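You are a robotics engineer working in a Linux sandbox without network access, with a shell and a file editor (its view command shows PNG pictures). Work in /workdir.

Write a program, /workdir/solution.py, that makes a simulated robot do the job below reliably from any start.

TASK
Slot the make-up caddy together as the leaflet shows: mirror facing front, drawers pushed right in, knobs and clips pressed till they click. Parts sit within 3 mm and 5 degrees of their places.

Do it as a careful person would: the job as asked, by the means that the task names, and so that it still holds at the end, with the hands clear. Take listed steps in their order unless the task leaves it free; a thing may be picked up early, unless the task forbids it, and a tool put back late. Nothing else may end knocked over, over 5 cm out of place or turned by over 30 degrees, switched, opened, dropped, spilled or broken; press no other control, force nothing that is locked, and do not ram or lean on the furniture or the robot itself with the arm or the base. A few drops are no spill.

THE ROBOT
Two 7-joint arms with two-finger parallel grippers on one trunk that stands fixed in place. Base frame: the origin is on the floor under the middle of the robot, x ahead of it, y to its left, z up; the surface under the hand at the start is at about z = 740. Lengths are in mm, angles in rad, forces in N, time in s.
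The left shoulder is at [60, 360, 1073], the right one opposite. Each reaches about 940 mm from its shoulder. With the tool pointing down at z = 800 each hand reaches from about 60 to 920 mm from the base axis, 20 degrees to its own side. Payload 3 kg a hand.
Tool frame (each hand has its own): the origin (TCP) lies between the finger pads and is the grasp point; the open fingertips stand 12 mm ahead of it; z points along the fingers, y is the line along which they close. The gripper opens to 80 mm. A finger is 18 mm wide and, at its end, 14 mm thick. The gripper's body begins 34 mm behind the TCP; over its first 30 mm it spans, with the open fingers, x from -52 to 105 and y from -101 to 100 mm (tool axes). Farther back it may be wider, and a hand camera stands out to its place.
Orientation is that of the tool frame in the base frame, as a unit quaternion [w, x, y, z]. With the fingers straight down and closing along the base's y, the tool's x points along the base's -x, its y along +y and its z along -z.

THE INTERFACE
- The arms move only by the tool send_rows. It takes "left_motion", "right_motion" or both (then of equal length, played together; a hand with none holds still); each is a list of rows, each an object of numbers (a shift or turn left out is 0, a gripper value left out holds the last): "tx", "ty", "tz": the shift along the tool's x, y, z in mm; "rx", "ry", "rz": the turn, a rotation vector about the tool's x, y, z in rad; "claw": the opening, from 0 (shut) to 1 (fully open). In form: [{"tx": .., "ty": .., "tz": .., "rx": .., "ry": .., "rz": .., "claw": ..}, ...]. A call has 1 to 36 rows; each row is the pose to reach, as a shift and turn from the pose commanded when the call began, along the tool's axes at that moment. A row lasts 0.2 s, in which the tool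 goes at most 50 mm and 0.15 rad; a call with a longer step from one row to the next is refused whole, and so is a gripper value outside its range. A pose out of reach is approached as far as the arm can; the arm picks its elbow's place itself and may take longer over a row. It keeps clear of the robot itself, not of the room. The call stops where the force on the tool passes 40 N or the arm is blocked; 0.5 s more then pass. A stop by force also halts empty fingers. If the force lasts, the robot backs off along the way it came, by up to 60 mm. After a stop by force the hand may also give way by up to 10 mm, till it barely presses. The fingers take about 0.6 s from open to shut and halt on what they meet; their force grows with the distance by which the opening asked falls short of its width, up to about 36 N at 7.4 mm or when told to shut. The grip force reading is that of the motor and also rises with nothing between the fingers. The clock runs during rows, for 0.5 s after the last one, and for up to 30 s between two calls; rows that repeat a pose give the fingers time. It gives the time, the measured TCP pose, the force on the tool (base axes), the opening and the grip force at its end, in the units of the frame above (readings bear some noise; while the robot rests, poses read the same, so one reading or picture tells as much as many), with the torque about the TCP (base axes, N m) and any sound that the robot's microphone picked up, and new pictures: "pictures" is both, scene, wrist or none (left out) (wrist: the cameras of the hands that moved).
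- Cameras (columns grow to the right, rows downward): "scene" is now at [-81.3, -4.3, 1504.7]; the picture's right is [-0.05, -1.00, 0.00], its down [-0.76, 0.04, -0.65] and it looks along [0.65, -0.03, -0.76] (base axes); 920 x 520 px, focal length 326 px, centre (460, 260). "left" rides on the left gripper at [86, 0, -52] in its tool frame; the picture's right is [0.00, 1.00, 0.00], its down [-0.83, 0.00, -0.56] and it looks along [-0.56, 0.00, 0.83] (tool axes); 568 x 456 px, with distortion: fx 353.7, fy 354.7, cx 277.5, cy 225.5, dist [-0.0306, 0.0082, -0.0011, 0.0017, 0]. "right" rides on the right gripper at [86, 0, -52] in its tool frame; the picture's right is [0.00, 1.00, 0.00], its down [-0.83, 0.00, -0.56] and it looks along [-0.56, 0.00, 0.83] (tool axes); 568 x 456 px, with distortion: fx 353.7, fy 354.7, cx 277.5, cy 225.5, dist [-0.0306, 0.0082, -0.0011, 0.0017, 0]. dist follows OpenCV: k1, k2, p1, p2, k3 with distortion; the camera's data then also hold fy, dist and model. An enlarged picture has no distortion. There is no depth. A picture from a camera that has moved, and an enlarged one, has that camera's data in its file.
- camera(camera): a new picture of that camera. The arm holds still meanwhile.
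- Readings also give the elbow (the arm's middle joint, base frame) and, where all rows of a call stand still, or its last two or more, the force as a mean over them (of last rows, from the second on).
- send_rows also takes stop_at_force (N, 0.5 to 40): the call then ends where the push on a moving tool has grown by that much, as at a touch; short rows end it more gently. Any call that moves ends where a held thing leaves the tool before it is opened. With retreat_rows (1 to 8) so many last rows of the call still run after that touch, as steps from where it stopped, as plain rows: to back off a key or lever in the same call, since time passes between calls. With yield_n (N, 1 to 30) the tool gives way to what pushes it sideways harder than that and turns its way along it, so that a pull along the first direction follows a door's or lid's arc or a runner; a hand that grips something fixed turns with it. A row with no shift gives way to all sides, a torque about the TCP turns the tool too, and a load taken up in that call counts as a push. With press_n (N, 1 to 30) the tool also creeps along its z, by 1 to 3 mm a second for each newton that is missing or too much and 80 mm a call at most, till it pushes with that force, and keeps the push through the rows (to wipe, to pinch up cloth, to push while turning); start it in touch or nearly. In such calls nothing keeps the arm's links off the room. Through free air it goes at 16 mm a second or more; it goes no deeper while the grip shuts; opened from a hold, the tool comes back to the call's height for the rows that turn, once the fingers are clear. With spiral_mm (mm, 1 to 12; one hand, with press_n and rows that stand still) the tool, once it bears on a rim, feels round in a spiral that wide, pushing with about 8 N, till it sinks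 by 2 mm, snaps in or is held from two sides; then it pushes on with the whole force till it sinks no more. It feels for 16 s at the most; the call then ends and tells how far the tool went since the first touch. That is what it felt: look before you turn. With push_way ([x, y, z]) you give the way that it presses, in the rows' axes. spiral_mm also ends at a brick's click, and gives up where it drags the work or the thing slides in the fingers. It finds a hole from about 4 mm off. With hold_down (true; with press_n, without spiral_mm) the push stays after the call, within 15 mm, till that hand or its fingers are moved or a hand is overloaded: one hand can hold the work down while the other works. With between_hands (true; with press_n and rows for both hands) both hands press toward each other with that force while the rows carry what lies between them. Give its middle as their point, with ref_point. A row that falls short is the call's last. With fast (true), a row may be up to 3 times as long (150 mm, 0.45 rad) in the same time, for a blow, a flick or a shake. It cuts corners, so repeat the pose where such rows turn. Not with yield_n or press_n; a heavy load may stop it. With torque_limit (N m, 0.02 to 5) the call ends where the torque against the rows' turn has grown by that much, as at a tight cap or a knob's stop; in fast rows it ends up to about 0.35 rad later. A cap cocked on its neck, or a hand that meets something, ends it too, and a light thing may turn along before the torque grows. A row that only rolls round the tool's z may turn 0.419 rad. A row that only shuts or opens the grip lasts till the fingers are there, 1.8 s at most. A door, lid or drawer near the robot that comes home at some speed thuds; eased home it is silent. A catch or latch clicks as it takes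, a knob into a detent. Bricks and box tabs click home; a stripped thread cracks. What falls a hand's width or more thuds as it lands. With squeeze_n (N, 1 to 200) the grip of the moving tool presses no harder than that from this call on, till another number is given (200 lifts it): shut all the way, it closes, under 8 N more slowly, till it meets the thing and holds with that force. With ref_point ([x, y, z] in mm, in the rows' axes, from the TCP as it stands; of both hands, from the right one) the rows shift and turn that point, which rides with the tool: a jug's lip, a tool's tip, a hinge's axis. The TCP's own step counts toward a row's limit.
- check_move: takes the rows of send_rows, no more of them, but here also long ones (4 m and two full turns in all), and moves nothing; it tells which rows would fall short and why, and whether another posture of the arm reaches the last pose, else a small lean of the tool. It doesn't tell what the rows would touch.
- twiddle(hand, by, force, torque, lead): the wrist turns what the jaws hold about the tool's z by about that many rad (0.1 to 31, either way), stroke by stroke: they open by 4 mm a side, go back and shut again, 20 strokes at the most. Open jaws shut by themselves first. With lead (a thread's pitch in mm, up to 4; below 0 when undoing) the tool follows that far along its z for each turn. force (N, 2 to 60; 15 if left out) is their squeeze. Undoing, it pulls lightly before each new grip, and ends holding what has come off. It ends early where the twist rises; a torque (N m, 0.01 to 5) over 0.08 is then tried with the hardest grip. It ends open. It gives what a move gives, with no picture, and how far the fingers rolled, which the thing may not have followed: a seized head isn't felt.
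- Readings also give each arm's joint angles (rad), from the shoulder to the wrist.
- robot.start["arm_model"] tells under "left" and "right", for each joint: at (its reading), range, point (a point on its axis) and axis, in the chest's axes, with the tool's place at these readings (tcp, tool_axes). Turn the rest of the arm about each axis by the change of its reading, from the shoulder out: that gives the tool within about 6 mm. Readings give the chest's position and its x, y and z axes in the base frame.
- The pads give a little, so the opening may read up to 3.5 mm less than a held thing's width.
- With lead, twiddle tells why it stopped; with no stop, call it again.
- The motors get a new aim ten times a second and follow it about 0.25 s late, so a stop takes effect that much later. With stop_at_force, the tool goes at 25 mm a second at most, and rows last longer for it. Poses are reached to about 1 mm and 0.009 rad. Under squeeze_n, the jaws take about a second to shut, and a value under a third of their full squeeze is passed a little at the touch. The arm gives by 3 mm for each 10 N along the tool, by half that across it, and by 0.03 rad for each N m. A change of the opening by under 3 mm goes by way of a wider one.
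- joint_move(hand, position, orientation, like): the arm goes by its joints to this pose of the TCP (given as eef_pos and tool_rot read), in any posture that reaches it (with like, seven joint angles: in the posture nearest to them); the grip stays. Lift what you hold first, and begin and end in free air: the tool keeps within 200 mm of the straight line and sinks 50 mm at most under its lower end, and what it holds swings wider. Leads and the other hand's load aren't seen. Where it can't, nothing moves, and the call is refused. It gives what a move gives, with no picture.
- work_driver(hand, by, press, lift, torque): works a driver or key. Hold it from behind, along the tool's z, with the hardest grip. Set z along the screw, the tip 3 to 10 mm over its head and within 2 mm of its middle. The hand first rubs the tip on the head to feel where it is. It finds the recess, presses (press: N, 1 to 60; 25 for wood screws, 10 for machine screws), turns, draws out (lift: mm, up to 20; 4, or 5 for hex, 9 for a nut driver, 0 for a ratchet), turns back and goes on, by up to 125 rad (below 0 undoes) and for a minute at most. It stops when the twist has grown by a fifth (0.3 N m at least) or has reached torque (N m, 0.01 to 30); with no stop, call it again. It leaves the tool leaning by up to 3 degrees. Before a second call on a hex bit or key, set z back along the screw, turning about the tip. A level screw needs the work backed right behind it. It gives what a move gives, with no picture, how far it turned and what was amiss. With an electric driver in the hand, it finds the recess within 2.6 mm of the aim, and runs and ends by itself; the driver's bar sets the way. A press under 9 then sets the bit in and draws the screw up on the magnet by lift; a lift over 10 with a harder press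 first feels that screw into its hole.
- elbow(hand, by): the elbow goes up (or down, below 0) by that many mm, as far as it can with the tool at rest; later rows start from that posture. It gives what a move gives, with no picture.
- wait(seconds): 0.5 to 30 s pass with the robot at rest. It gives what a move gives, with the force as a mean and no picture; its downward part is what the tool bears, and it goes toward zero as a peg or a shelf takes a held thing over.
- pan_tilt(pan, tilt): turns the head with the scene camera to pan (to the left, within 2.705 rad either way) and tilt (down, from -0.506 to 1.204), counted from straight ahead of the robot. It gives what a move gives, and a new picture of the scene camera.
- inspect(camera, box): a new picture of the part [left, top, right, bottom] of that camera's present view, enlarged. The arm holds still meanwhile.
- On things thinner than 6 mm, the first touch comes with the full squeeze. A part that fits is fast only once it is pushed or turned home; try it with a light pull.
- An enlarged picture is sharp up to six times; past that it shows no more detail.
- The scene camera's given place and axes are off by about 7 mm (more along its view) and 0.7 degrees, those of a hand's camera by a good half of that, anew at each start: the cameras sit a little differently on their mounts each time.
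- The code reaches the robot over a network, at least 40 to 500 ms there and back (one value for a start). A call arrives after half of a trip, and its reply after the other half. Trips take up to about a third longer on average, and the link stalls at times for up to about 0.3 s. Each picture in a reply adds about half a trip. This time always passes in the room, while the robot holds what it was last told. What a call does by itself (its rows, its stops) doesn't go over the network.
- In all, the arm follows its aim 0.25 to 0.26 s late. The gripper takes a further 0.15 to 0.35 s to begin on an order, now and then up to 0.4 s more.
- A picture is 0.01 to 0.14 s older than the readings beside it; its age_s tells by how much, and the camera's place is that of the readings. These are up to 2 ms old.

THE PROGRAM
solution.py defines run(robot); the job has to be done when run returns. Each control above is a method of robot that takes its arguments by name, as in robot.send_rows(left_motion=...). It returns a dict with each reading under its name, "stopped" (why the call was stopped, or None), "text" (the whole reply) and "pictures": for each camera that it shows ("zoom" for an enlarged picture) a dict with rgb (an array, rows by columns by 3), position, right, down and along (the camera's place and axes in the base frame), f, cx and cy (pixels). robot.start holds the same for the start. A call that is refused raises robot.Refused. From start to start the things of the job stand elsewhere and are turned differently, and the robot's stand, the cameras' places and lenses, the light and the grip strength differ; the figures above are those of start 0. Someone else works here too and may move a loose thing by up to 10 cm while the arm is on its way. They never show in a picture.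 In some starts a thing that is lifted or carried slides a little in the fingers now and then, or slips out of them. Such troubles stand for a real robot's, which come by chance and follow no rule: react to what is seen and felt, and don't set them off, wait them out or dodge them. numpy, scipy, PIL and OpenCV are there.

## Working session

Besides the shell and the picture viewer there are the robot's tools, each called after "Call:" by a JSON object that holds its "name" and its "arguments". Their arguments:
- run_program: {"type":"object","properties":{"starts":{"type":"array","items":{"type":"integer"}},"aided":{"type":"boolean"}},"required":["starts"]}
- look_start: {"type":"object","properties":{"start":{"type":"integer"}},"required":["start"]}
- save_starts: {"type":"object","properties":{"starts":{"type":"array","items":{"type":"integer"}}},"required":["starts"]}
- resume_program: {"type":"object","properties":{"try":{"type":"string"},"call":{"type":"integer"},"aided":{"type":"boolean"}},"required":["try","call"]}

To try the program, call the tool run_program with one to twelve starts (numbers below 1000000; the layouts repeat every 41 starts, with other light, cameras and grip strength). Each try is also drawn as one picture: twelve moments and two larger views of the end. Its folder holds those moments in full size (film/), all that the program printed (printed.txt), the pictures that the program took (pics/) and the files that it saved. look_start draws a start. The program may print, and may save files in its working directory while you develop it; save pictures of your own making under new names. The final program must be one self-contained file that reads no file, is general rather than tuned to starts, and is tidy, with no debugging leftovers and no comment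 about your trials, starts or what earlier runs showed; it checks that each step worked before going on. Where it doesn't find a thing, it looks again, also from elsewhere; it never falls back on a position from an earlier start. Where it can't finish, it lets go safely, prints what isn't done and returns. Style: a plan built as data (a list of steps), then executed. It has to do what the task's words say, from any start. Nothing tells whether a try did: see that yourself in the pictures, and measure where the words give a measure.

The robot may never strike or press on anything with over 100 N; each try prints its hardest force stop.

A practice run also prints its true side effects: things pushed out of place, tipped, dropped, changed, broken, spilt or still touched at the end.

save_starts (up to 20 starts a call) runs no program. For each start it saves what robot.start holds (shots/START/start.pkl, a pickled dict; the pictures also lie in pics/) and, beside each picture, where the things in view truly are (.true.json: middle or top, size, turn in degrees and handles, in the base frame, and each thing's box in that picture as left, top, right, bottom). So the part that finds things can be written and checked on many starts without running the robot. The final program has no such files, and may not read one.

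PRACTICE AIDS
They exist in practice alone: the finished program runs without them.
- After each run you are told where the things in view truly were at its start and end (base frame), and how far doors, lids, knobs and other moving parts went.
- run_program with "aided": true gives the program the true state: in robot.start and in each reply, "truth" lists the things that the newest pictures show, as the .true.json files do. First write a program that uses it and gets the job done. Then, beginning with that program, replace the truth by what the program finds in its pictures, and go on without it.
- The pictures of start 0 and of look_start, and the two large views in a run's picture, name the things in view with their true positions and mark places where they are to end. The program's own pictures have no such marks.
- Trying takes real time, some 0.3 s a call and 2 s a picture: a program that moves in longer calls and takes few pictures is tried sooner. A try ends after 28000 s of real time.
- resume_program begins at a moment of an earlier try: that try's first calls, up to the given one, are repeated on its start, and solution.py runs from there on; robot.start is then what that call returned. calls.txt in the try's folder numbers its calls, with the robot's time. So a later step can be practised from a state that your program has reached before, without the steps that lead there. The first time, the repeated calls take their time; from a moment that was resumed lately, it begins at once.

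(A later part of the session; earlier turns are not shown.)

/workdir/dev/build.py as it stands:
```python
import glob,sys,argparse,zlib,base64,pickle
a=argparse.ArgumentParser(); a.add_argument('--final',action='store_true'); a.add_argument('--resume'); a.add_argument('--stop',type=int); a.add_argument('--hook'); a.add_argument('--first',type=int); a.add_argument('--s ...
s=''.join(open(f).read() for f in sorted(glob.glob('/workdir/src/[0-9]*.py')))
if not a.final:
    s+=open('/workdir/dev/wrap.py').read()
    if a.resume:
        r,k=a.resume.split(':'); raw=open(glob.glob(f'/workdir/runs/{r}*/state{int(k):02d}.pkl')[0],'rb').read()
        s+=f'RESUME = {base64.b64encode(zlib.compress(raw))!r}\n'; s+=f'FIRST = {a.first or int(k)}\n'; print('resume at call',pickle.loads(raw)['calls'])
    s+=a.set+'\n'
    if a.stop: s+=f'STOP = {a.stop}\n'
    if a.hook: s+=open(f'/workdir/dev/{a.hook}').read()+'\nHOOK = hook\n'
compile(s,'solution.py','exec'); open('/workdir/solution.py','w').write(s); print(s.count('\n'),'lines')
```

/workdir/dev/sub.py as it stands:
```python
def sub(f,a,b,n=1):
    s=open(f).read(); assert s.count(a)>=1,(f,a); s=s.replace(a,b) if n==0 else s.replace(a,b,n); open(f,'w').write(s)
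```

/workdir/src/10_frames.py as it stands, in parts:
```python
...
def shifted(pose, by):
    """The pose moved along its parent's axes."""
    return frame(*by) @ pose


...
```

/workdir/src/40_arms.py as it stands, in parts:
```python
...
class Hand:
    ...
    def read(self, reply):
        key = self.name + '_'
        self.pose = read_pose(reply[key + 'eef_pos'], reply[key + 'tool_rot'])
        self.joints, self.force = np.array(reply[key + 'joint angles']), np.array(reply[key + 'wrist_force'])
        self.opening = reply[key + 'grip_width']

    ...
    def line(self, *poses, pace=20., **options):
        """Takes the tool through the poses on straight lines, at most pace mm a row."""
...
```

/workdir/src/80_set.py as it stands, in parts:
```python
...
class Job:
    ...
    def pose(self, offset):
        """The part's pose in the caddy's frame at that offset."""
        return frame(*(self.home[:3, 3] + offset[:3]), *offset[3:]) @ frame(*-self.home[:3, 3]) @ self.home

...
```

```bash
cd /workdir; grep -n -B3 -A6 "press_n" runs/039_start68/log.txt | sed "s/ T \[[^]]*\]//; s/  */ /g; s/, 'push_way[^}]*//" | cut -c1-230 | head -48; echo; grep -h -B1 -A0 "press_n" runs/03[0-8]*/log.txt | sed "s/ T \[[^]]*\]//; s/  */ /g" | cut -c1-260 | head -20
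```

```text
789-#561 1012.5 r send_ n1 [0 0 0] 0.0 -> [ 480.7 -161.1 810.5] F [-0.4 0.2 0.5] w 0.2 
790-#562 1014.4 r send_ n6 [ 0. 0. 40.] -> [ 478.9 -129.8 784.4] F [-0.3 -0.8 0.4] w 0.2 
791-#563 1018.2 r send_ n26 [-18.4 0. 15.4] {'stop_at_force': 3} -> [ 479.1 -129.8 771.8] F [1. 0.1 0.5] w 0.2 STOP stopped in row 16 (right hand): force 
792:#564 1021.0 r send_ n11 [-32.3 0.1 -38.2] {'press_n': 4} -> [ 479.7 -179.8 760.3] F [ 0.7 -1. 1.2] w 0.2 
793-#565 1022.4 r send_ n4 [ 7.6 -0. -6.5] -> [ 479.4 -180. 770.2] F [-1.2 0. 0.2] w 0.2 
794-#566 1023.7 r send_ n4 [ -0. 0. -60.] -> [ 479.4 -224.9 809.1] F [ 0.3 -0.5 0. ] w 0.2 
795-#567 1025.5 r joint n1 [0 0 0] -> [ 446.4 -268.6 1014.4] F [-0.7 0.8 -0.1] w 0.2 
796-#568 1027.3 r joint n1 [0 0 0] -> [ 339.9 -390.3 1139.7] F [-0.6 0.5 0.1] w 0.2 
797- f104 0.6s seek left divider views 1 r 120 q 0.05 [606.11 -79.84 741.95 -53.34 -89.71 89.7 ]
798-#570 1029.9 r send_ n5 [ 0.1 -0.3 -75. ] -> [ 339.2 -390.3 1215.4] F [0.3 0. 0.5] w 0.2 
--
845-#595 1076.4 r send_ n1 [0 0 0] 0.0 -> [ 479.9 -160.5 811.3] F [-0.4 -0.3 -0.3] w 0.0 
846-#596 1078.0 r send_ n5 [-0. 0. 40.] -> [ 479.2 -130.2 785.2] F [0.7 0.4 0.6] w 0.0 
847-#597 1082.3 r send_ n26 [-18.4 0. 15.4] {'stop_at_force': 3} -> [ 480. -129.9 771.7] F [ 0.2 -0.4 0.4] w 0.0 STOP stopped in row 18 (right hand): force 
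848:#598 1085.3 r send_ n12 [-32.1 -0.1 -38.3] {'press_n': 4} -> [ 479.6 -180.4 759.1] F [ 0. -0.7 -0.3] w 0.0 
849-#599 1086.7 r send_ n4 [ 7.7 0. -6.4] -> [ 479.6 -180.3 768.3] F [-0.6 -0.5 -0.2] w 0.0 
850-#600 1088.1 r send_ n4 [ 0. 0. -60.] -> [ 479.5 -226.2 806.6] F [ 0.2 -0.4 0.2] w 0.0 
851-#601 1089.9 r joint n1 [0 0 0] -> [ 445.6 -267.6 1014.5] F [-0.6 -0.7 -0.5] w 0.0 
852-#602 1091.9 r joint n1 [0 0 0] -> [ 340.2 -390.3 1140.3] F [-0.1 0.7 0.2] w 0.0 
853- f107 0.6s seek left divider views 1 r 120 q 0.06 [532.11 -70.22 741.94 87.61 -24.3 -24.31]
854-#604 1094.4 r send_ n5 [ -0.2 -0.3 -75. ] -> [ 340.6 -390.3 1215.1] F [-0.1 0.3 0. ] w 0.0 
--
900-#628 1141.8 r send_ n1 [0 0 0] 0.0 -> [ 479.8 -160.8 812. ] F [-0.6 0.2 0.5] w 0.0 
901-#629 1143.4 r send_ n5 [-0. 0. 40.] -> [ 479.6 -129.5 786.5] F [0. 1.2 0.4] w 0.0 
902-#630 1147.3 r send_ n25 [-18.4 0. 15.4] {'stop_at_force': 3} -> [ 480.1 -130.7 771.6] F [0.6 0.2 1. ] w 0.0 STOP stopped in row 17 (right hand): force 
903:#631 1150.3 r send_ n12 [-32.1 -0.1 -38.3] {'press_n': 4} -> [ 479.8 -180.9 759.6] F [ 0.4 -0.1 -0.5] w 0.0 
904-#632 1151.7 r send_ n4 [ 7.7 0. -6.4] -> [ 479.6 -180.9 769.7] F [ 0.4 -0.6 -0.5] w 0.0 
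905-#633 1153.1 r send_ n4 [ 0. 0. -60.] -> [ 480.3 -226.1 807.7] F [-0.8 -0.4 0.2] w 0.0 
906-#634 1154.9 r joint n1 [0 0 0] -> [ 445.9 -268.1 1015.4] F [ 1. 0.4 -0.4] w 0.0 
907-#635 1156.9 r joint n1 [0 0 0] -> [ 339.6 -390. 1139.9] F [-0.1 -0.4 -0.6] w 0.0 
908- f110 0.7s seek left divider views 1 r 120 q 0.05 [587.78 -71.24 741.98 88.77 17.26 17.22]
909-#637 1159.5 r send_ n5 [ 0.4 0. -75. ] -> [ 339.6 -390.1 1215.7] F [-0.7 0.6 0. ] w 0.0 
--
956-#662 1206.8 r send_ n1 [0 0 0] 0.0 -> [ 479.3 -159.9 811. ] F [ 0.4 0.5 -0.2] w 0.0 
957-#663 1208.3 r send_ n5 [-0. 0. 40.] -> [ 478.7 -129.3 786.2] F [-0.5 0. 0.1] w 0.0 
958-#664 1212.4 r send_ n26 [-18.4 0. 15.4] {'stop_at_force': 3} -> [ 479.8 -130.6 771.8] F [-0.1 -0.6 1. ] w 0.0 STOP stopped in row 17 (right hand): force 
959:#665 1215.2 r send_ n11 [-32.2 -0. -38.3] {'press_n': 4} -> [ 479.4 -181. 760. ] F [ 0.1 -1. -0.8] w 0.0 
960-#666 1216.6 r send_ n4 [ 7.7 -0. -6.4] -> [ 479.4 -180.9 770.5] F [-0.4 0. 0.3] w 0.0 
961-#667 1217.9 r send_ n4 [ 0. -0. -60.] -> [ 480.8 -227.5 808.8] F [ 0.8 0. -0.3] w 0.0 
962-#668 1219.8 r joint n1 [0 0 0] -> [ 445.3 -269.4 1014.8] F [ 0. -0.5 0.1] w 0.0 
963-#669 1221.6 r joint n1 [0 0 0] -> [ 340.1 -390.3 1140.2] F [ 0.1 0. -0.5] w 0.0 
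964- f113 0.7s seek left divider views 1 r 120 q 0.04 [529.54 -72.77 741.96 89.71 -8.43 -8.42]
965-#671 1224.2 r send_ n5 [ -0.1 -0.3 -75. ] -> [ 340.4 -390.5 1215.4] F [-0.5 -0.5 -0.4] w 0.0 
--
1012-#696 1270.4 r send_ n1 [0 0 0] 0.0 -> [ 478.7 -161.6 807.7] F [ 0.2 -0.1 -0.8] w 0.0 
1013-#697 1272.2 r send_ n6 [ 0. -0. 40.] -> [ 479.2 -131.1 784.9] F [-0.4 0.2 0.5] w 0.0 
1014-#698 1275.8 r send_ n25 [-18.4 0. 15.4] {'stop_at_force': 3} -> [ 480.4 -131. 771.8] F [0.5 0. 0.8] w 0.0 STOP stopped in row 16 (right hand): force 
1015:#699 1278.6 r send_ n11 [-32.2 0. -38.3] {'press_n': 4} -> [ 479.1 -180.7 760.3] F [ 0.1 -0.5 0.2] w 0.0 

#1572 3263.6 r send_ n19 [-10.9 0. 13. ] {'stop_at_force': 2} -> [ 481.3 -164.5 768.7] F [-0.3 -0.3 -0.1] w 0.0 STOP stopped in row 16 (right hand): force 
#1573 3269.6 r send_ n26 [-95.5 -0.1 -80.7] {'press_n': 4, 'push_way': [-0.6454777115928519, 0.002656286878982894, 0.7637744876446656]} -> [ 482. -288.8 754.9] F [-0.5 3.7 4.1] w 0.0 
--
#1594 3337.0 r send_ n19 [-10.9 -0. 13. ] {'stop_at_force': 2} -> [ 477.8 -175. 763.9] F [-0.7 -0.2 -0.6] w 0.1 STOP stopped in row 16 (right hand): force 
#1595 3343.1 r send_ n27 [-96. 0.1 -80.1] {'press_n': 4, 'push_way': [-0.640666630688757, -0.002658367762194025, 0.7678145618590184]} -> [ 477.1 -298.8 755. ] F [0. 3.2 3.8] w 0.1 
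--
#1616 3410.8 r send_ n19 [-10.9 0. 13. ] {'stop_at_force': 2} -> [ 481.5 -175.6 763.2] F [-0.2 -0.3 0. ] w 0.2 STOP stopped in row 17 (right hand): force 
#1617 3416.9 r send_ n27 [-95.7 0. -80.4] {'press_n': 4, 'push_way': [-0.6430725887802162, 0.00314121155589947, 0.7657987845050894]} -> [ 482.1 -300.3 755. ] F [-0.5 4.1 4.4] w 0.2 
--
#1637 3480.0 r send_ n18 [-10.9 0. 13. ] {'stop_at_force': 2} -> [ 477.8 -175. 763.7] F [-0.6 0.3 0.7] w 0.0 STOP stopped in row 15 (right hand): force 
#1638 3486.2 r send_ n27 [-95.6 0.1 -80.5] {'press_n': 4, 'push_way': [-0.6440912370320185, 0.0018126695005865612, 0.7649465292475325]} -> [ 477.7 -299.4 755. ] F [0.3 3.3 4.7] w 0.0 
--
#1658 3555.1 r send_ n18 [-10.9 -0. 13. ] {'stop_at_force': 2} -> [ 478.3 -174.7 763.9] F [-0.2 -0.4 0.2] w 0.1 STOP stopped in row 16 (right hand): force 
#1659 3561.0 r send_ n26 [-95.9 0.4 -80.2] {'press_n': 4, 'push_way': [-0.6416880681891964, -0.00036360112956090873, 0.7669656386943524]} -> [ 479. -298.5 755.2] F [-0.8 3. 5.2] w 0.1 
--
#1678 3624.1 r send_ n18 [-10.9 -0. 13. ] {'stop_at_force': 2} -> [ 477.8 -174.8 763.5] F [ 0. 0.1 -0.4] w 0.1 STOP stopped in row 16 (right hand): force 
#1679 3630.3 r send_ n27 [-95.6 0.6 -80.5] {'press_n': 4, 'push_way': [-0.6440926596172023, 0.0001259070805744722, 0.764947468768049]} -> [ 478.9 -298.5 755.2] F [0. 3.5 4.6] w 0.1 
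--
#1702 3703.4 r send_ n18 [-10.9 0. 13. ] {'stop_at_force': 2} -> [ 476.9 -173.4 764.9] F [-0.4 -0.4 -0.5] w 0.0 STOP stopped in row 14 (right hand): force 
#1703 3709.3 r send_ n26 [-96. -0.3 -80. ] {'press_n': 4, 'push_way': [-0.6400161793181058, 0.003510191168254906, 0.7683534139762878]} -> [ 476.5 -297.7 755.1] F [0.8 3.1 4.4] w 0.0 
```

```bash
cd /workdir && grep -n "def drag" -A 60 src/77_room.py && grep -n "def between" -A 22 src/*.py && grep -n "def line" -A 30 src/40_arms.py
```

```text
250:def drag(bench, part):
251-    """Drags or shoves a part into the open with the fingertips. Tells whether there was a way to."""
252-    found, down, middle = way_to_drag(bench, part), np.array([0, 0, -1.]), part.middle
253-    if found:
254-        hand, how, touch, shift = found
255-        start = part.pose @ reach_for(bench, hand, part, [touch], down, shifted(part.pose, shift))
256-        hand.line(shifted(start, 12 * down), pace=1, stop_at_force=3)
257-        if how is from_above:
258-            hand.line(shifted(hand.pose, shift), pace=5, press_n=4, push_way=(down @ hand.pose[:3, :3]).tolist())
259-        else:
260-            hand.line(raised(hand.pose, 2.5), shifted(raised(hand.pose, 2.5), shift), pace=4, stop_at_force=6)
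261-        draw_back(hand, down)
262-        bench.locate([part], middle + shift, 120)
263-    return bool(found)
264-
265-
266-def free_up(bench, part):
267-    """Makes room for the fingers round a part: takes a loose thing away from it, or drags it into the open."""
268-    def within(distance):
269-        return [body for body in loose_things(bench) if body is not part
270-                and np.linalg.norm(body.middle - part.middle) < part.shape.size / 2 + distance]
271-
272-    def move_one(bodies):
273-        return any(set_aside(bench, body, bench['base'].pose) for body in bodies)
274-
275-    if not (move_one(body for body in within(130) if body.shape is CUP or handles(bench.imagined({body.name: None}), part))
276-            or drag(bench, part)
277-            or move_one(body for body in within(280) if way_to_drag(bench.imagined({body.name: None}), part))
278-            or move_one(within(130))):
279-        raise Lasting(f'the {part.name} lies where the fingers do not get at it')
280-
281-
282-def fetch(bench, job):
283-    """Gets the job's part into a hand that holds it as the job wants, and returns that hand."""
284-    part = bench[job.part]
285-    for _ in range(10):
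286-        hand = part.parent
287-        if hand not in bench.hands:
288-            hand = make_room(bench, job)
289-            if hand:
290-                take(bench, hand, part, job.grasps, job.path(bench['base'].pose))
291-            elif not pick_up(bench, job):
292-                free_up(bench, part)
293-        elif hemmed_in(bench, job, part, 1):
294-            lay_down(bench, hand)
295-        elif hand.name in job.hands and any(hand.grasp.pose is grasp.pose for grasp in job.grasps):
296-            return hand
297-        elif not hand_over(bench, job):
298-            lay_down(bench, hand)
299-            break
300-    raise Trouble(f'the {part.name} is not held as it has to be')
src/10_frames.py:92:def between(a, b, mm, degrees=10.):
src/10_frames.py-93-    """Poses on the straight way from a (left out) to b, in steps of at most that size."""
src/10_frames.py-94-    length, angle = gap(a, b)
src/10_frames.py-95-    count = int(max(1, np.ceil(length / mm), np.ceil(angle / degrees)))
src/10_frames.py-96-    return a @ twist(np.arange(1, count + 1)[:, None] / count * untwist(inv(a) @ b))
src/10_frames.py-97-
src/10_frames.py-98-
src/10_frames.py-99-def shifted(pose, by):
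src/10_frames.py-100-    """The pose moved along its parent's axes."""
src/10_frames.py-101-    return frame(*by) @ pose
src/10_frames.py-102-
src/10_frames.py-103-
src/10_frames.py-104-def raised(pose, by):
src/10_frames.py-105-    return shifted(pose, (0, 0, by))
src/10_frames.py-106-
src/10_frames.py-107-
src/10_frames.py-108-def heading(pose):
src/10_frames.py-109-    return np.degrees(np.arctan2(pose[1, 0], pose[0, 0]))
src/10_frames.py-110-
src/10_frames.py-111-
src/10_frames.py-112-def levelled(pose, z):
src/10_frames.py-113-    return frame(*pose[:2, 3], z, rz=heading(pose))
src/10_frames.py-114-
154:    def line(self, *poses, pace=20., **options):
155-        """Takes the tool through the poses on straight lines, at most pace mm a row."""
156-        path = [self.aimed]
157-        for pose in poses:
158-            path.extend(between(path[-1], pose, pace, min(pace / 3 + .5, 6)))
159-        for first in range(0, len(path) - 1, 35):
160-            steps = untwist(inv(path[first]) @ np.array(path[first + 1:first + 36])) * np.repeat([1, np.pi / 180], 3)
161-            rows = [dict(zip(('tx', 'ty', 'tz', 'rx', 'ry', 'rz'), step)) for step in steps.tolist()]
162-            if not self.rows(rows + rows[-1:], **options):
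163-                return False
164-            self.aimed = path[first + len(rows)]
165-        if gap(self.aimed, self.pose)[0] > 6 + .4 * np.linalg.norm(self.force):
166-            self.aimed = self.pose
167-            return False
168-        return True
169-
170-    def trim(self, goal, within=.7):
171-        """Takes the tool to a goal near by, and tries again while it ends too far off."""
172-        for attempt in range(4):
173-            if np.all(np.less(gap(goal, self.pose), (within, .36 * within))):
174-                break
175-            if attempt:
176-                self.aimed = self.aimed @ twist(untwist(inv(self.aimed) @ self.pose) / 2)
177-            if not self.line(goal, pace=4, stop_at_force=8):
178-                break
179-
180-    def ease(self):
181-        """Takes the push off whatever the hand bears on."""
182-        if np.linalg.norm(self.force) > 5:
183-            self.line(self.pose, pace=2)
184-
```

```bash
cd /workdir && sed -n 95,153p src/40_arms.py && python - <<'E'
exec(open('dev/sub.py').read())
sub('src/77_room.py',"""            hand.line(shifted(hand.pose, shift), pace=5, press_n=4, push_way=(down @ hand.pose[:3, :3]).tolist())
""","""            hand.line(*[hand.pose] * 10, shifted(hand.pose, shift), pace=4,
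                      press_n=4, push_way=(down @ hand.pose[:3, :3]).tolist())
""")
E
sed -n 250,266p src/77_room.py
```

```text
    def balls(self, joints):
        """Centres and radii of balls that cover the links."""
        tool, points, axes = self.forward(joints)
        shoulder, elbow, wrist = points[:, 1], points[:, 3], points[:, 5]
        balls = [(shoulder + f * (elbow - shoulder), r) for f, r in ((.4, 95), (.7, 100), (1, 145))]
        balls += [(elbow + f * (wrist - elbow), r) for f, r in ((.25, 85), (.45, 85), (.65, 105), (.82, 115))]
        balls += [(wrist + s * axes[:, 5], 62) for s in (-68, 0, 68)]
        balls += [(tool[:, :3, 3] - back * tool[:, :3, 2], 56) for back in (170, 210, 245)]
        return np.stack([centre for centre, _ in balls], 1), np.array([radius for _, radius in balls])


def read_pose(position, quaternion):
    pose = frame(*position)
    pose[:3, :3] = Rotation.from_quat(np.roll(quaternion, -1)).as_matrix()
    return pose


class Hand:
    """One hand: its latest readings and its plain moves."""

    def __init__(self, name, robot):
        self.name, self.robot, self.other, self.load, self.busy = name, robot, None, None, False
        start = robot.start
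        chest = aim(start['chest position'], start['chest axes'][2], start['chest axes'][1])
        self.arm = Arm(start['arm_model'][name], chest)
        self.side = np.sign(self.arm.points[0, 1])
        self.read(start)
        self.aimed = self.pose      # the pose that it was last told to take
        self.working_on = None      # the part that a click is put down to
        self.camera = Camera(name, robot, start['pictures'][name], self.pose)

    def read(self, reply):
        key = self.name + '_'
        self.pose = read_pose(reply[key + 'eef_pos'], reply[key + 'tool_rot'])
        self.joints, self.force = np.array(reply[key + 'joint angles']), np.array(reply[key + 'wrist_force'])
        self.opening = reply[key + 'grip_width']

    def call(self, control, **arguments):
        """Uses a control of the robot, and tells whether it ran to its end."""
        try:
            self.reply = getattr(self.robot, control)(**arguments)
        except self.robot.Refused as refusal:
            raise Refusal(f'{control} was refused: {refusal}')
        for hand in (self, self.other):
            hand.read(self.reply)
        if self.working_on and 'snap' in str(self.reply.get('heard')):
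            self.working_on.clicked = True
        if self.reply['stopped']:
            self.aimed = self.pose
        for hand in (self, self.other):
            if hand.load and hand.opening < 1.2:
                part, hand.load, self.aimed = hand.load, None, self.pose
                part.lose()
                raise Trouble(f'the {part.name} slipped out of the fingers')
        return not self.reply['stopped']

    def rows(self, rows, **options):
        return self.call('send_rows', **{self.name + '_motion': rows}, **options)

def drag(bench, part):
    """Drags or shoves a part into the open with the fingertips. Tells whether there was a way to."""
    found, down, middle = way_to_drag(bench, part), np.array([0, 0, -1.]), part.middle
    if found:
        hand, how, touch, shift = found
        start = part.pose @ reach_for(bench, hand, part, [touch], down, shifted(part.pose, shift))
        hand.line(shifted(start, 12 * down), pace=1, stop_at_force=3)
        if how is from_above:
            hand.line(*[hand.pose] * 10, shifted(hand.pose, shift), pace=4,
                      press_n=4, push_way=(down @ hand.pose[:3, :3]).tolist())
        else:
            hand.line(raised(hand.pose, 2.5), shifted(raised(hand.pose, 2.5), shift), pace=4, stop_at_force=6)
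        draw_back(hand, down)
        bench.locate([part], middle + shift, 120)
    return bool(found)
```

```bash
cd /workdir && sed -n 195,249p src/77_room.py
```

```text
    for turn in range(0, 360, 15):
        shifts = np.arange(0, 165, 5)[:, None] * frame(rz=turn)[:3, 0]
        poses = twist(np.c_[part.middle + shifts, 0 * shifts])
        room = room_for(points + [0, 0, 2], poses, others, 3)
        blocked = (room < min(room[0], 1) - .7) | ~bench.work_area(poses[:, :3, 3] - [part.shape.size / 2 + 30, 0, 0])
        poses[:, 2, 3] = level
        space = (room_for(thinned(points, 60) * [1, 1, 0] + [0, 0, 8], poses, others, 45)
                 + room_for(np.array([[0, 0, 70.]]), poses, others, 130) / 3)
        score = (space - np.linalg.norm(shifts, axis=1) / 8)[:np.argmax([*blocked[1:], True]) + 1]
        if score.argmax() > 3:
            then = bench.imagined({part.name: shifted(part.pose, shifts[score.argmax()])})
            rating = score.max() + 30 * bool(handles(then, then[part.name])) + dice.uniform(0, 12)
            rated.append((rating, turn, shifts[score.argmax()]))
    return [shift for *_, shift in sorted(rated, reverse=True)]


def from_above(bench, part, shift):
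    """How the fingertips can bear on the top of a lying part: near its middle, or else near its leading edge."""
    points, middle = part.points, part.middle
    screens = [body for body in bench.scene if body.parent not in bench.hands]
    tops = points[~hidden_from(middle + [0, 0, 5000], points + [0, 0, .5], screens)]
    leading = middle + unit(shift) * ((points - middle) @ unit(shift)).max() * .7
    central, outer = (tops[np.argsort(np.linalg.norm((tops - spot)[:, :2], axis=1) - 2 * tops[:, 2])]
                      for spot in (middle, leading))
    touching = [touch for yaw in range(0, 180, 30) for touch in touches(central[:60:10], (0, 20, -20, 40, -40), yaw)]
    touching += [replace(touch, cost=touch.cost + 2)
                 for touch in touches(outer[:3] + [0, 0, 5], (50, 60, 70), np.degrees(np.arctan2(shift[1], shift[0])))]
    return roomy(touching, np.eye(4), bench.obstacles(bench.left, [part]))


def from_behind(bench, part, shift):
    """How the fingertips can come down just behind a lying part, to shove it that way."""
    turn = np.degrees(np.arctan2(shift[1], shift[0]))
    way = frame(*part.middle[:2], part.points[:, 2].min(), rz=turn)
    rear = place(inv(way), part.points)[:, 0].min()
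    touching = [replace(touch, cost=touch.cost + abs(aside) / 2)
                for (yaw, half), aside in itertools.product(((0, 9), (90, 14.5)), (0, 4, -4, 8, -8))
                for touch in touches([place(way, (rear - half - 4, aside, 9))], (0, 20, -20, 35, -35, 47, -47), turn + yaw)]
    return roomy(touching, np.eye(4), bench.obstacles(bench.left))


def way_to_drag(bench, part):
    """A hand, a means, a touch and a shift by which the fingertips can get a part into the open; or None."""
    means = (from_behind, from_above) if part.shape.size < SMALL else (from_above, from_behind)
    shifts = open_way(bench, part)
    for how, shift in [(how, shift * share) for share in (1, .4) for how in means for shift in shifts]:
        touching = [replace(touch, pose=inv(part.pose) @ touch.pose) for touch in cheapest(how(bench, part, shift), 80)]
        later = [part.pose, *between(part.pose, shifted(part.pose, shift), 15)]
        (_, touch), hand = max(((best_grasp(bench, hand, part, touching, later), hand) for hand in bench.hands if not hand.load),
                               key=lambda rated: rated[0][0])
        if touch:
            return hand, how, touch, shift
    return None
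```

```bash
cd /workdir && (time python dev/dry.py 0) 2>&1 | tail -15
```

```text
== start 0
     aside clear the site : right clip [668.83  -8.86 746.25] -> [430.   320.   746.25] True 3s
     right back board -2.7 1.2s [12.  0. 82.] z [-0.  0. -1.] x [ 1. -0. -0.] turn 0 lean 3
     aside left divider : cup [702.   384.   789.75] -> [530.   380.   789.75] True 1s
   ! left clip : right near other arm 10
     shelf view right 34 [   0. -287.  278.]
     right shelf -4.5 0.2s [ 29.   -60.23   1.39] z [ 0.    0.71 -0.71] x [-0.   -0.71 -0.71] turn 0 lean 0
   site [485.   -64.99   0.  ] calls 612 60s

real	1m0.596s
user	0m58.569s
sys	0m0.164s
```

```bash
cd /workdir && python - <<'E'
exec(open('dev/sub.py').read())
sub('src/77_room.py',"shifted(hand.pose, shift), pace=4,\n","shifted(hand.pose, shift), pace=5,\n")
E
python dev/build.py --final && cp -r src src_bak_1505 && cp solution.py final_v1.py && wc -l solution.py && python -m pyflakes solution.py; python -c "import solution" && tail -150 solution.py
```

```text
2835 lines
2835 solution.py


def drawer_job(which, floor, headroom):
    lift = headroom / 2
    return Job(f'{which} drawer', RIGHT, frame(0, -5.5, floor),
               grips([(x, -27, 33) for x in (43.25, -43.25)], (-30, -20, -38), 3.5, yaw=90),
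               [(0, -125, 30), (0, -114, lift)], [(0, -42, lift)], POST_WALLS, (0, 1, 0), 8,
               touches([(x, -50, 24) for x in (0, 27, -27)], (-50, -40, -60), yaw=90))


def knob_job(which, floor):
    level = floor + 18.5
    return Job(f'{which} knob', RIGHT, frame(0, -55.5, level, rx=90),
               KNOB_GRASPS,
               [(0, -40, 0), (0, -14, 0)], mates=(f'{which} drawer',), way=(0, 1, 0), force=20,
               backstop=touches([(0, 2.5, level)], (50, 40, 60), yaw=90), clicks=True)


def mirror_job():
    return Job('mirror', LEFT, frame(0, 20, 112),
               grips([(0, 0, 73)], TILTS, 6, leans=LEANS) + grips([(0, 0, 77.5)], TILTS, 6, leans=LEANS, cost=3.5),
               [(0, 0, 70), (0, 0, 28)], mates=POST_WALLS, pushes=touches([(0, 0, 74)], (0,)))


def clip_job(side):
    return Job(f'{side} clip', RIGHT + LEFT, frame(48.5 * SIDES[side], 20, 151.8, rz=90),
               CLIP_GRASPS,
               [(0, 0, 50), (0, 0, 16)], mates=(f'{side} post wall',), force=20,
               pushes=touches([(0, -4 * SIDES[side], 12.5)], (0,), yaw=90), clicks=True)


def cup_job():
    return Job('cup', LEFT, frame(-81, 23.5), grips([(-7, 0, 100.5)], (-25, -35, -17), 38, turns=(0, 180)),
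               [(-5, 0, 180), (-3.5, .5, 97)], [(-3.5, .5, 55), (0, 0, 20), (0, 0, 0)], force=5, play=(2, 1, 0),
               shifts=grips([(-7, 0, 100.5), (-12, 0, 102), (-17, 0, 103)], (-25, -35, -17), 38, turns=(0, 180)))


PLAN = [
    ('find the parts', survey),
    ('right post wall', mount, post_wall_job('right')),
    ('clear the site', clear_site, False),
    ('turn the base to the hands', turn_caddy, 'right post wall', POST_GRASPS),
    ('left post wall', mount, post_wall_job('left')),
    ('clear round the caddy', clear_site, True),
    ('right side wall', mount, side_wall_job('right')),
    ('left side wall', mount, side_wall_job('left')),
    ('back board', mount, back_board_job()),
    ('right pocket front', mount, pocket_front_job('right')),
    ('left pocket front', mount, pocket_front_job('left')),
    ('right divider', mount, divider_job('right')),
    ('left divider', mount, divider_job('left')),
    ('clear round the caddy again', clear_site, True),
    ('shelf', mount, shelf_job()),
    ('window board', mount, window_board_job()),
    ('lower drawer', mount, drawer_job('lower', 0, 1.8)),
    ('shelf, once more', check_again, 'shelf'),
    ('upper drawer', mount, drawer_job('upper', 49, 3)),
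    ('lower knob', mount, knob_job('lower', 0)),
    ('upper knob', mount, knob_job('upper', 49)),
    ('mirror', mount, mirror_job()),
    ('right clip', mount, clip_job('right')),
    ('left clip', mount, clip_job('left')),
    ('cup', mount, cup_job()),
    ('shelf, between the drawers', tuck_in, 'shelf', [(x, -53.5, 45) for x in range(-36, 37, 2)],
     touches([(x, -47.5, -7.8) for x in (29, -29)], (-45,), yaw=90)),
    ('look it over', look_over),
]
JOBS = [step[2] for step in PLAN if step[1] is mount]
PATIENCE = 14       # troubles that one step may run into


def back_off(bench, hand):
    """Draws a hand back from whatever it is at, if there is room behind it, and brings its elbow up."""
    poses = np.array([hand.pose, backed(hand.pose, 30)])
    (joints,), (awkward,) = hand.arm.follow(poses[None], hand.joints[None])
    here, there = hand.clearance(poses, joints, bench.obstacles(hand), 10)
    if there > here - 2 and np.isfinite(awkward[1]):
        hand.line(poses[1], pace=5, stop_at_force=8)
    if abs(hand.joints[2]) > .7:
        hand.call('elbow', hand=hand.name, by=100)


def regroup(bench, label):
    """Gets the hands clear after a trouble, and looks where the caddy and any lost things are."""
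    for hand in bench.hands:
        if not bench.parked(hand):
            back_off(bench, hand)
    for hand in bench.hands:
        bench.park(hand)
    if label == PLAN[0][0]:
        return
    base = bench['base']
    view = base.known and bench.look_with_either(base.points, distances=(320,))
    if not view or track(bench.riders(base), ON_TABLE, (6, 6, 1, 1, 1, 6), [view], bench.scene) < .5:
        bench.locate([base], (base.pose if base.known else base.last_seen)[:3, 3])
    for body in bench.things.values():
        if body.local is None:
            bench.locate([body], body.last_seen[:3, 3])
            if body.name != label:
                adopt(bench, bench.jobs[body.name], 2)
            for other in loose_things(bench):
                if other is not body and np.linalg.norm(other.middle - body.middle) < body.shape.size / 2 + 80:
                    view = bench.look_with_either(other.points)
                    if view and not recheck(bench, other, [view]):
                        bench.locate([other], other.middle)
    for hand in bench.hands:
        if hand.load and hand.load.name != label:
            lay_down(bench, hand)


def persist(bench, label, action, *arguments):
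    """Carries out one step of the plan, starting it anew after a trouble. Tells whether it is done."""
    patience = PATIENCE
    while patience > 0:
        try:
            if patience < PATIENCE:
                regroup(bench, label)
            action(bench, *arguments)
            return True
        except Exception as trouble:
            print(f'{label}: {trouble}.')
            patience -= 5 if isinstance(trouble, Lasting) else 1
    return False


def lower(_, hand):
    """Leaves the load on whatever is under it."""
    hand.line(raised(hand.pose, TABLE_LEVEL - hand.pose[2, 3]), pace=4, stop_at_force=4)
    let_go(hand, None)


def withdraw(bench):
    """Lays down whatever a hand still holds, and takes the hands out of the way."""
    for hand, step in itertools.product(bench.hands, (lay_down, lower, Bench.park)):
        try:
            if hand.load or step is Bench.park:
                step(bench, hand)
        except Exception as trouble:
            print(f'{hand.name} hand: {trouble}.')


def run(robot):
    bench = Bench(robot, JOBS)
    for index, step in enumerate(PLAN):
        if not persist(bench, *step):
            print('Not done: ' + '; '.join(label for label, *_ in PLAN[index:]) + '.')
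            break
    else:
        print('The caddy is assembled.')
    withdraw(bench)
python3.13: No module named pyflakes
```

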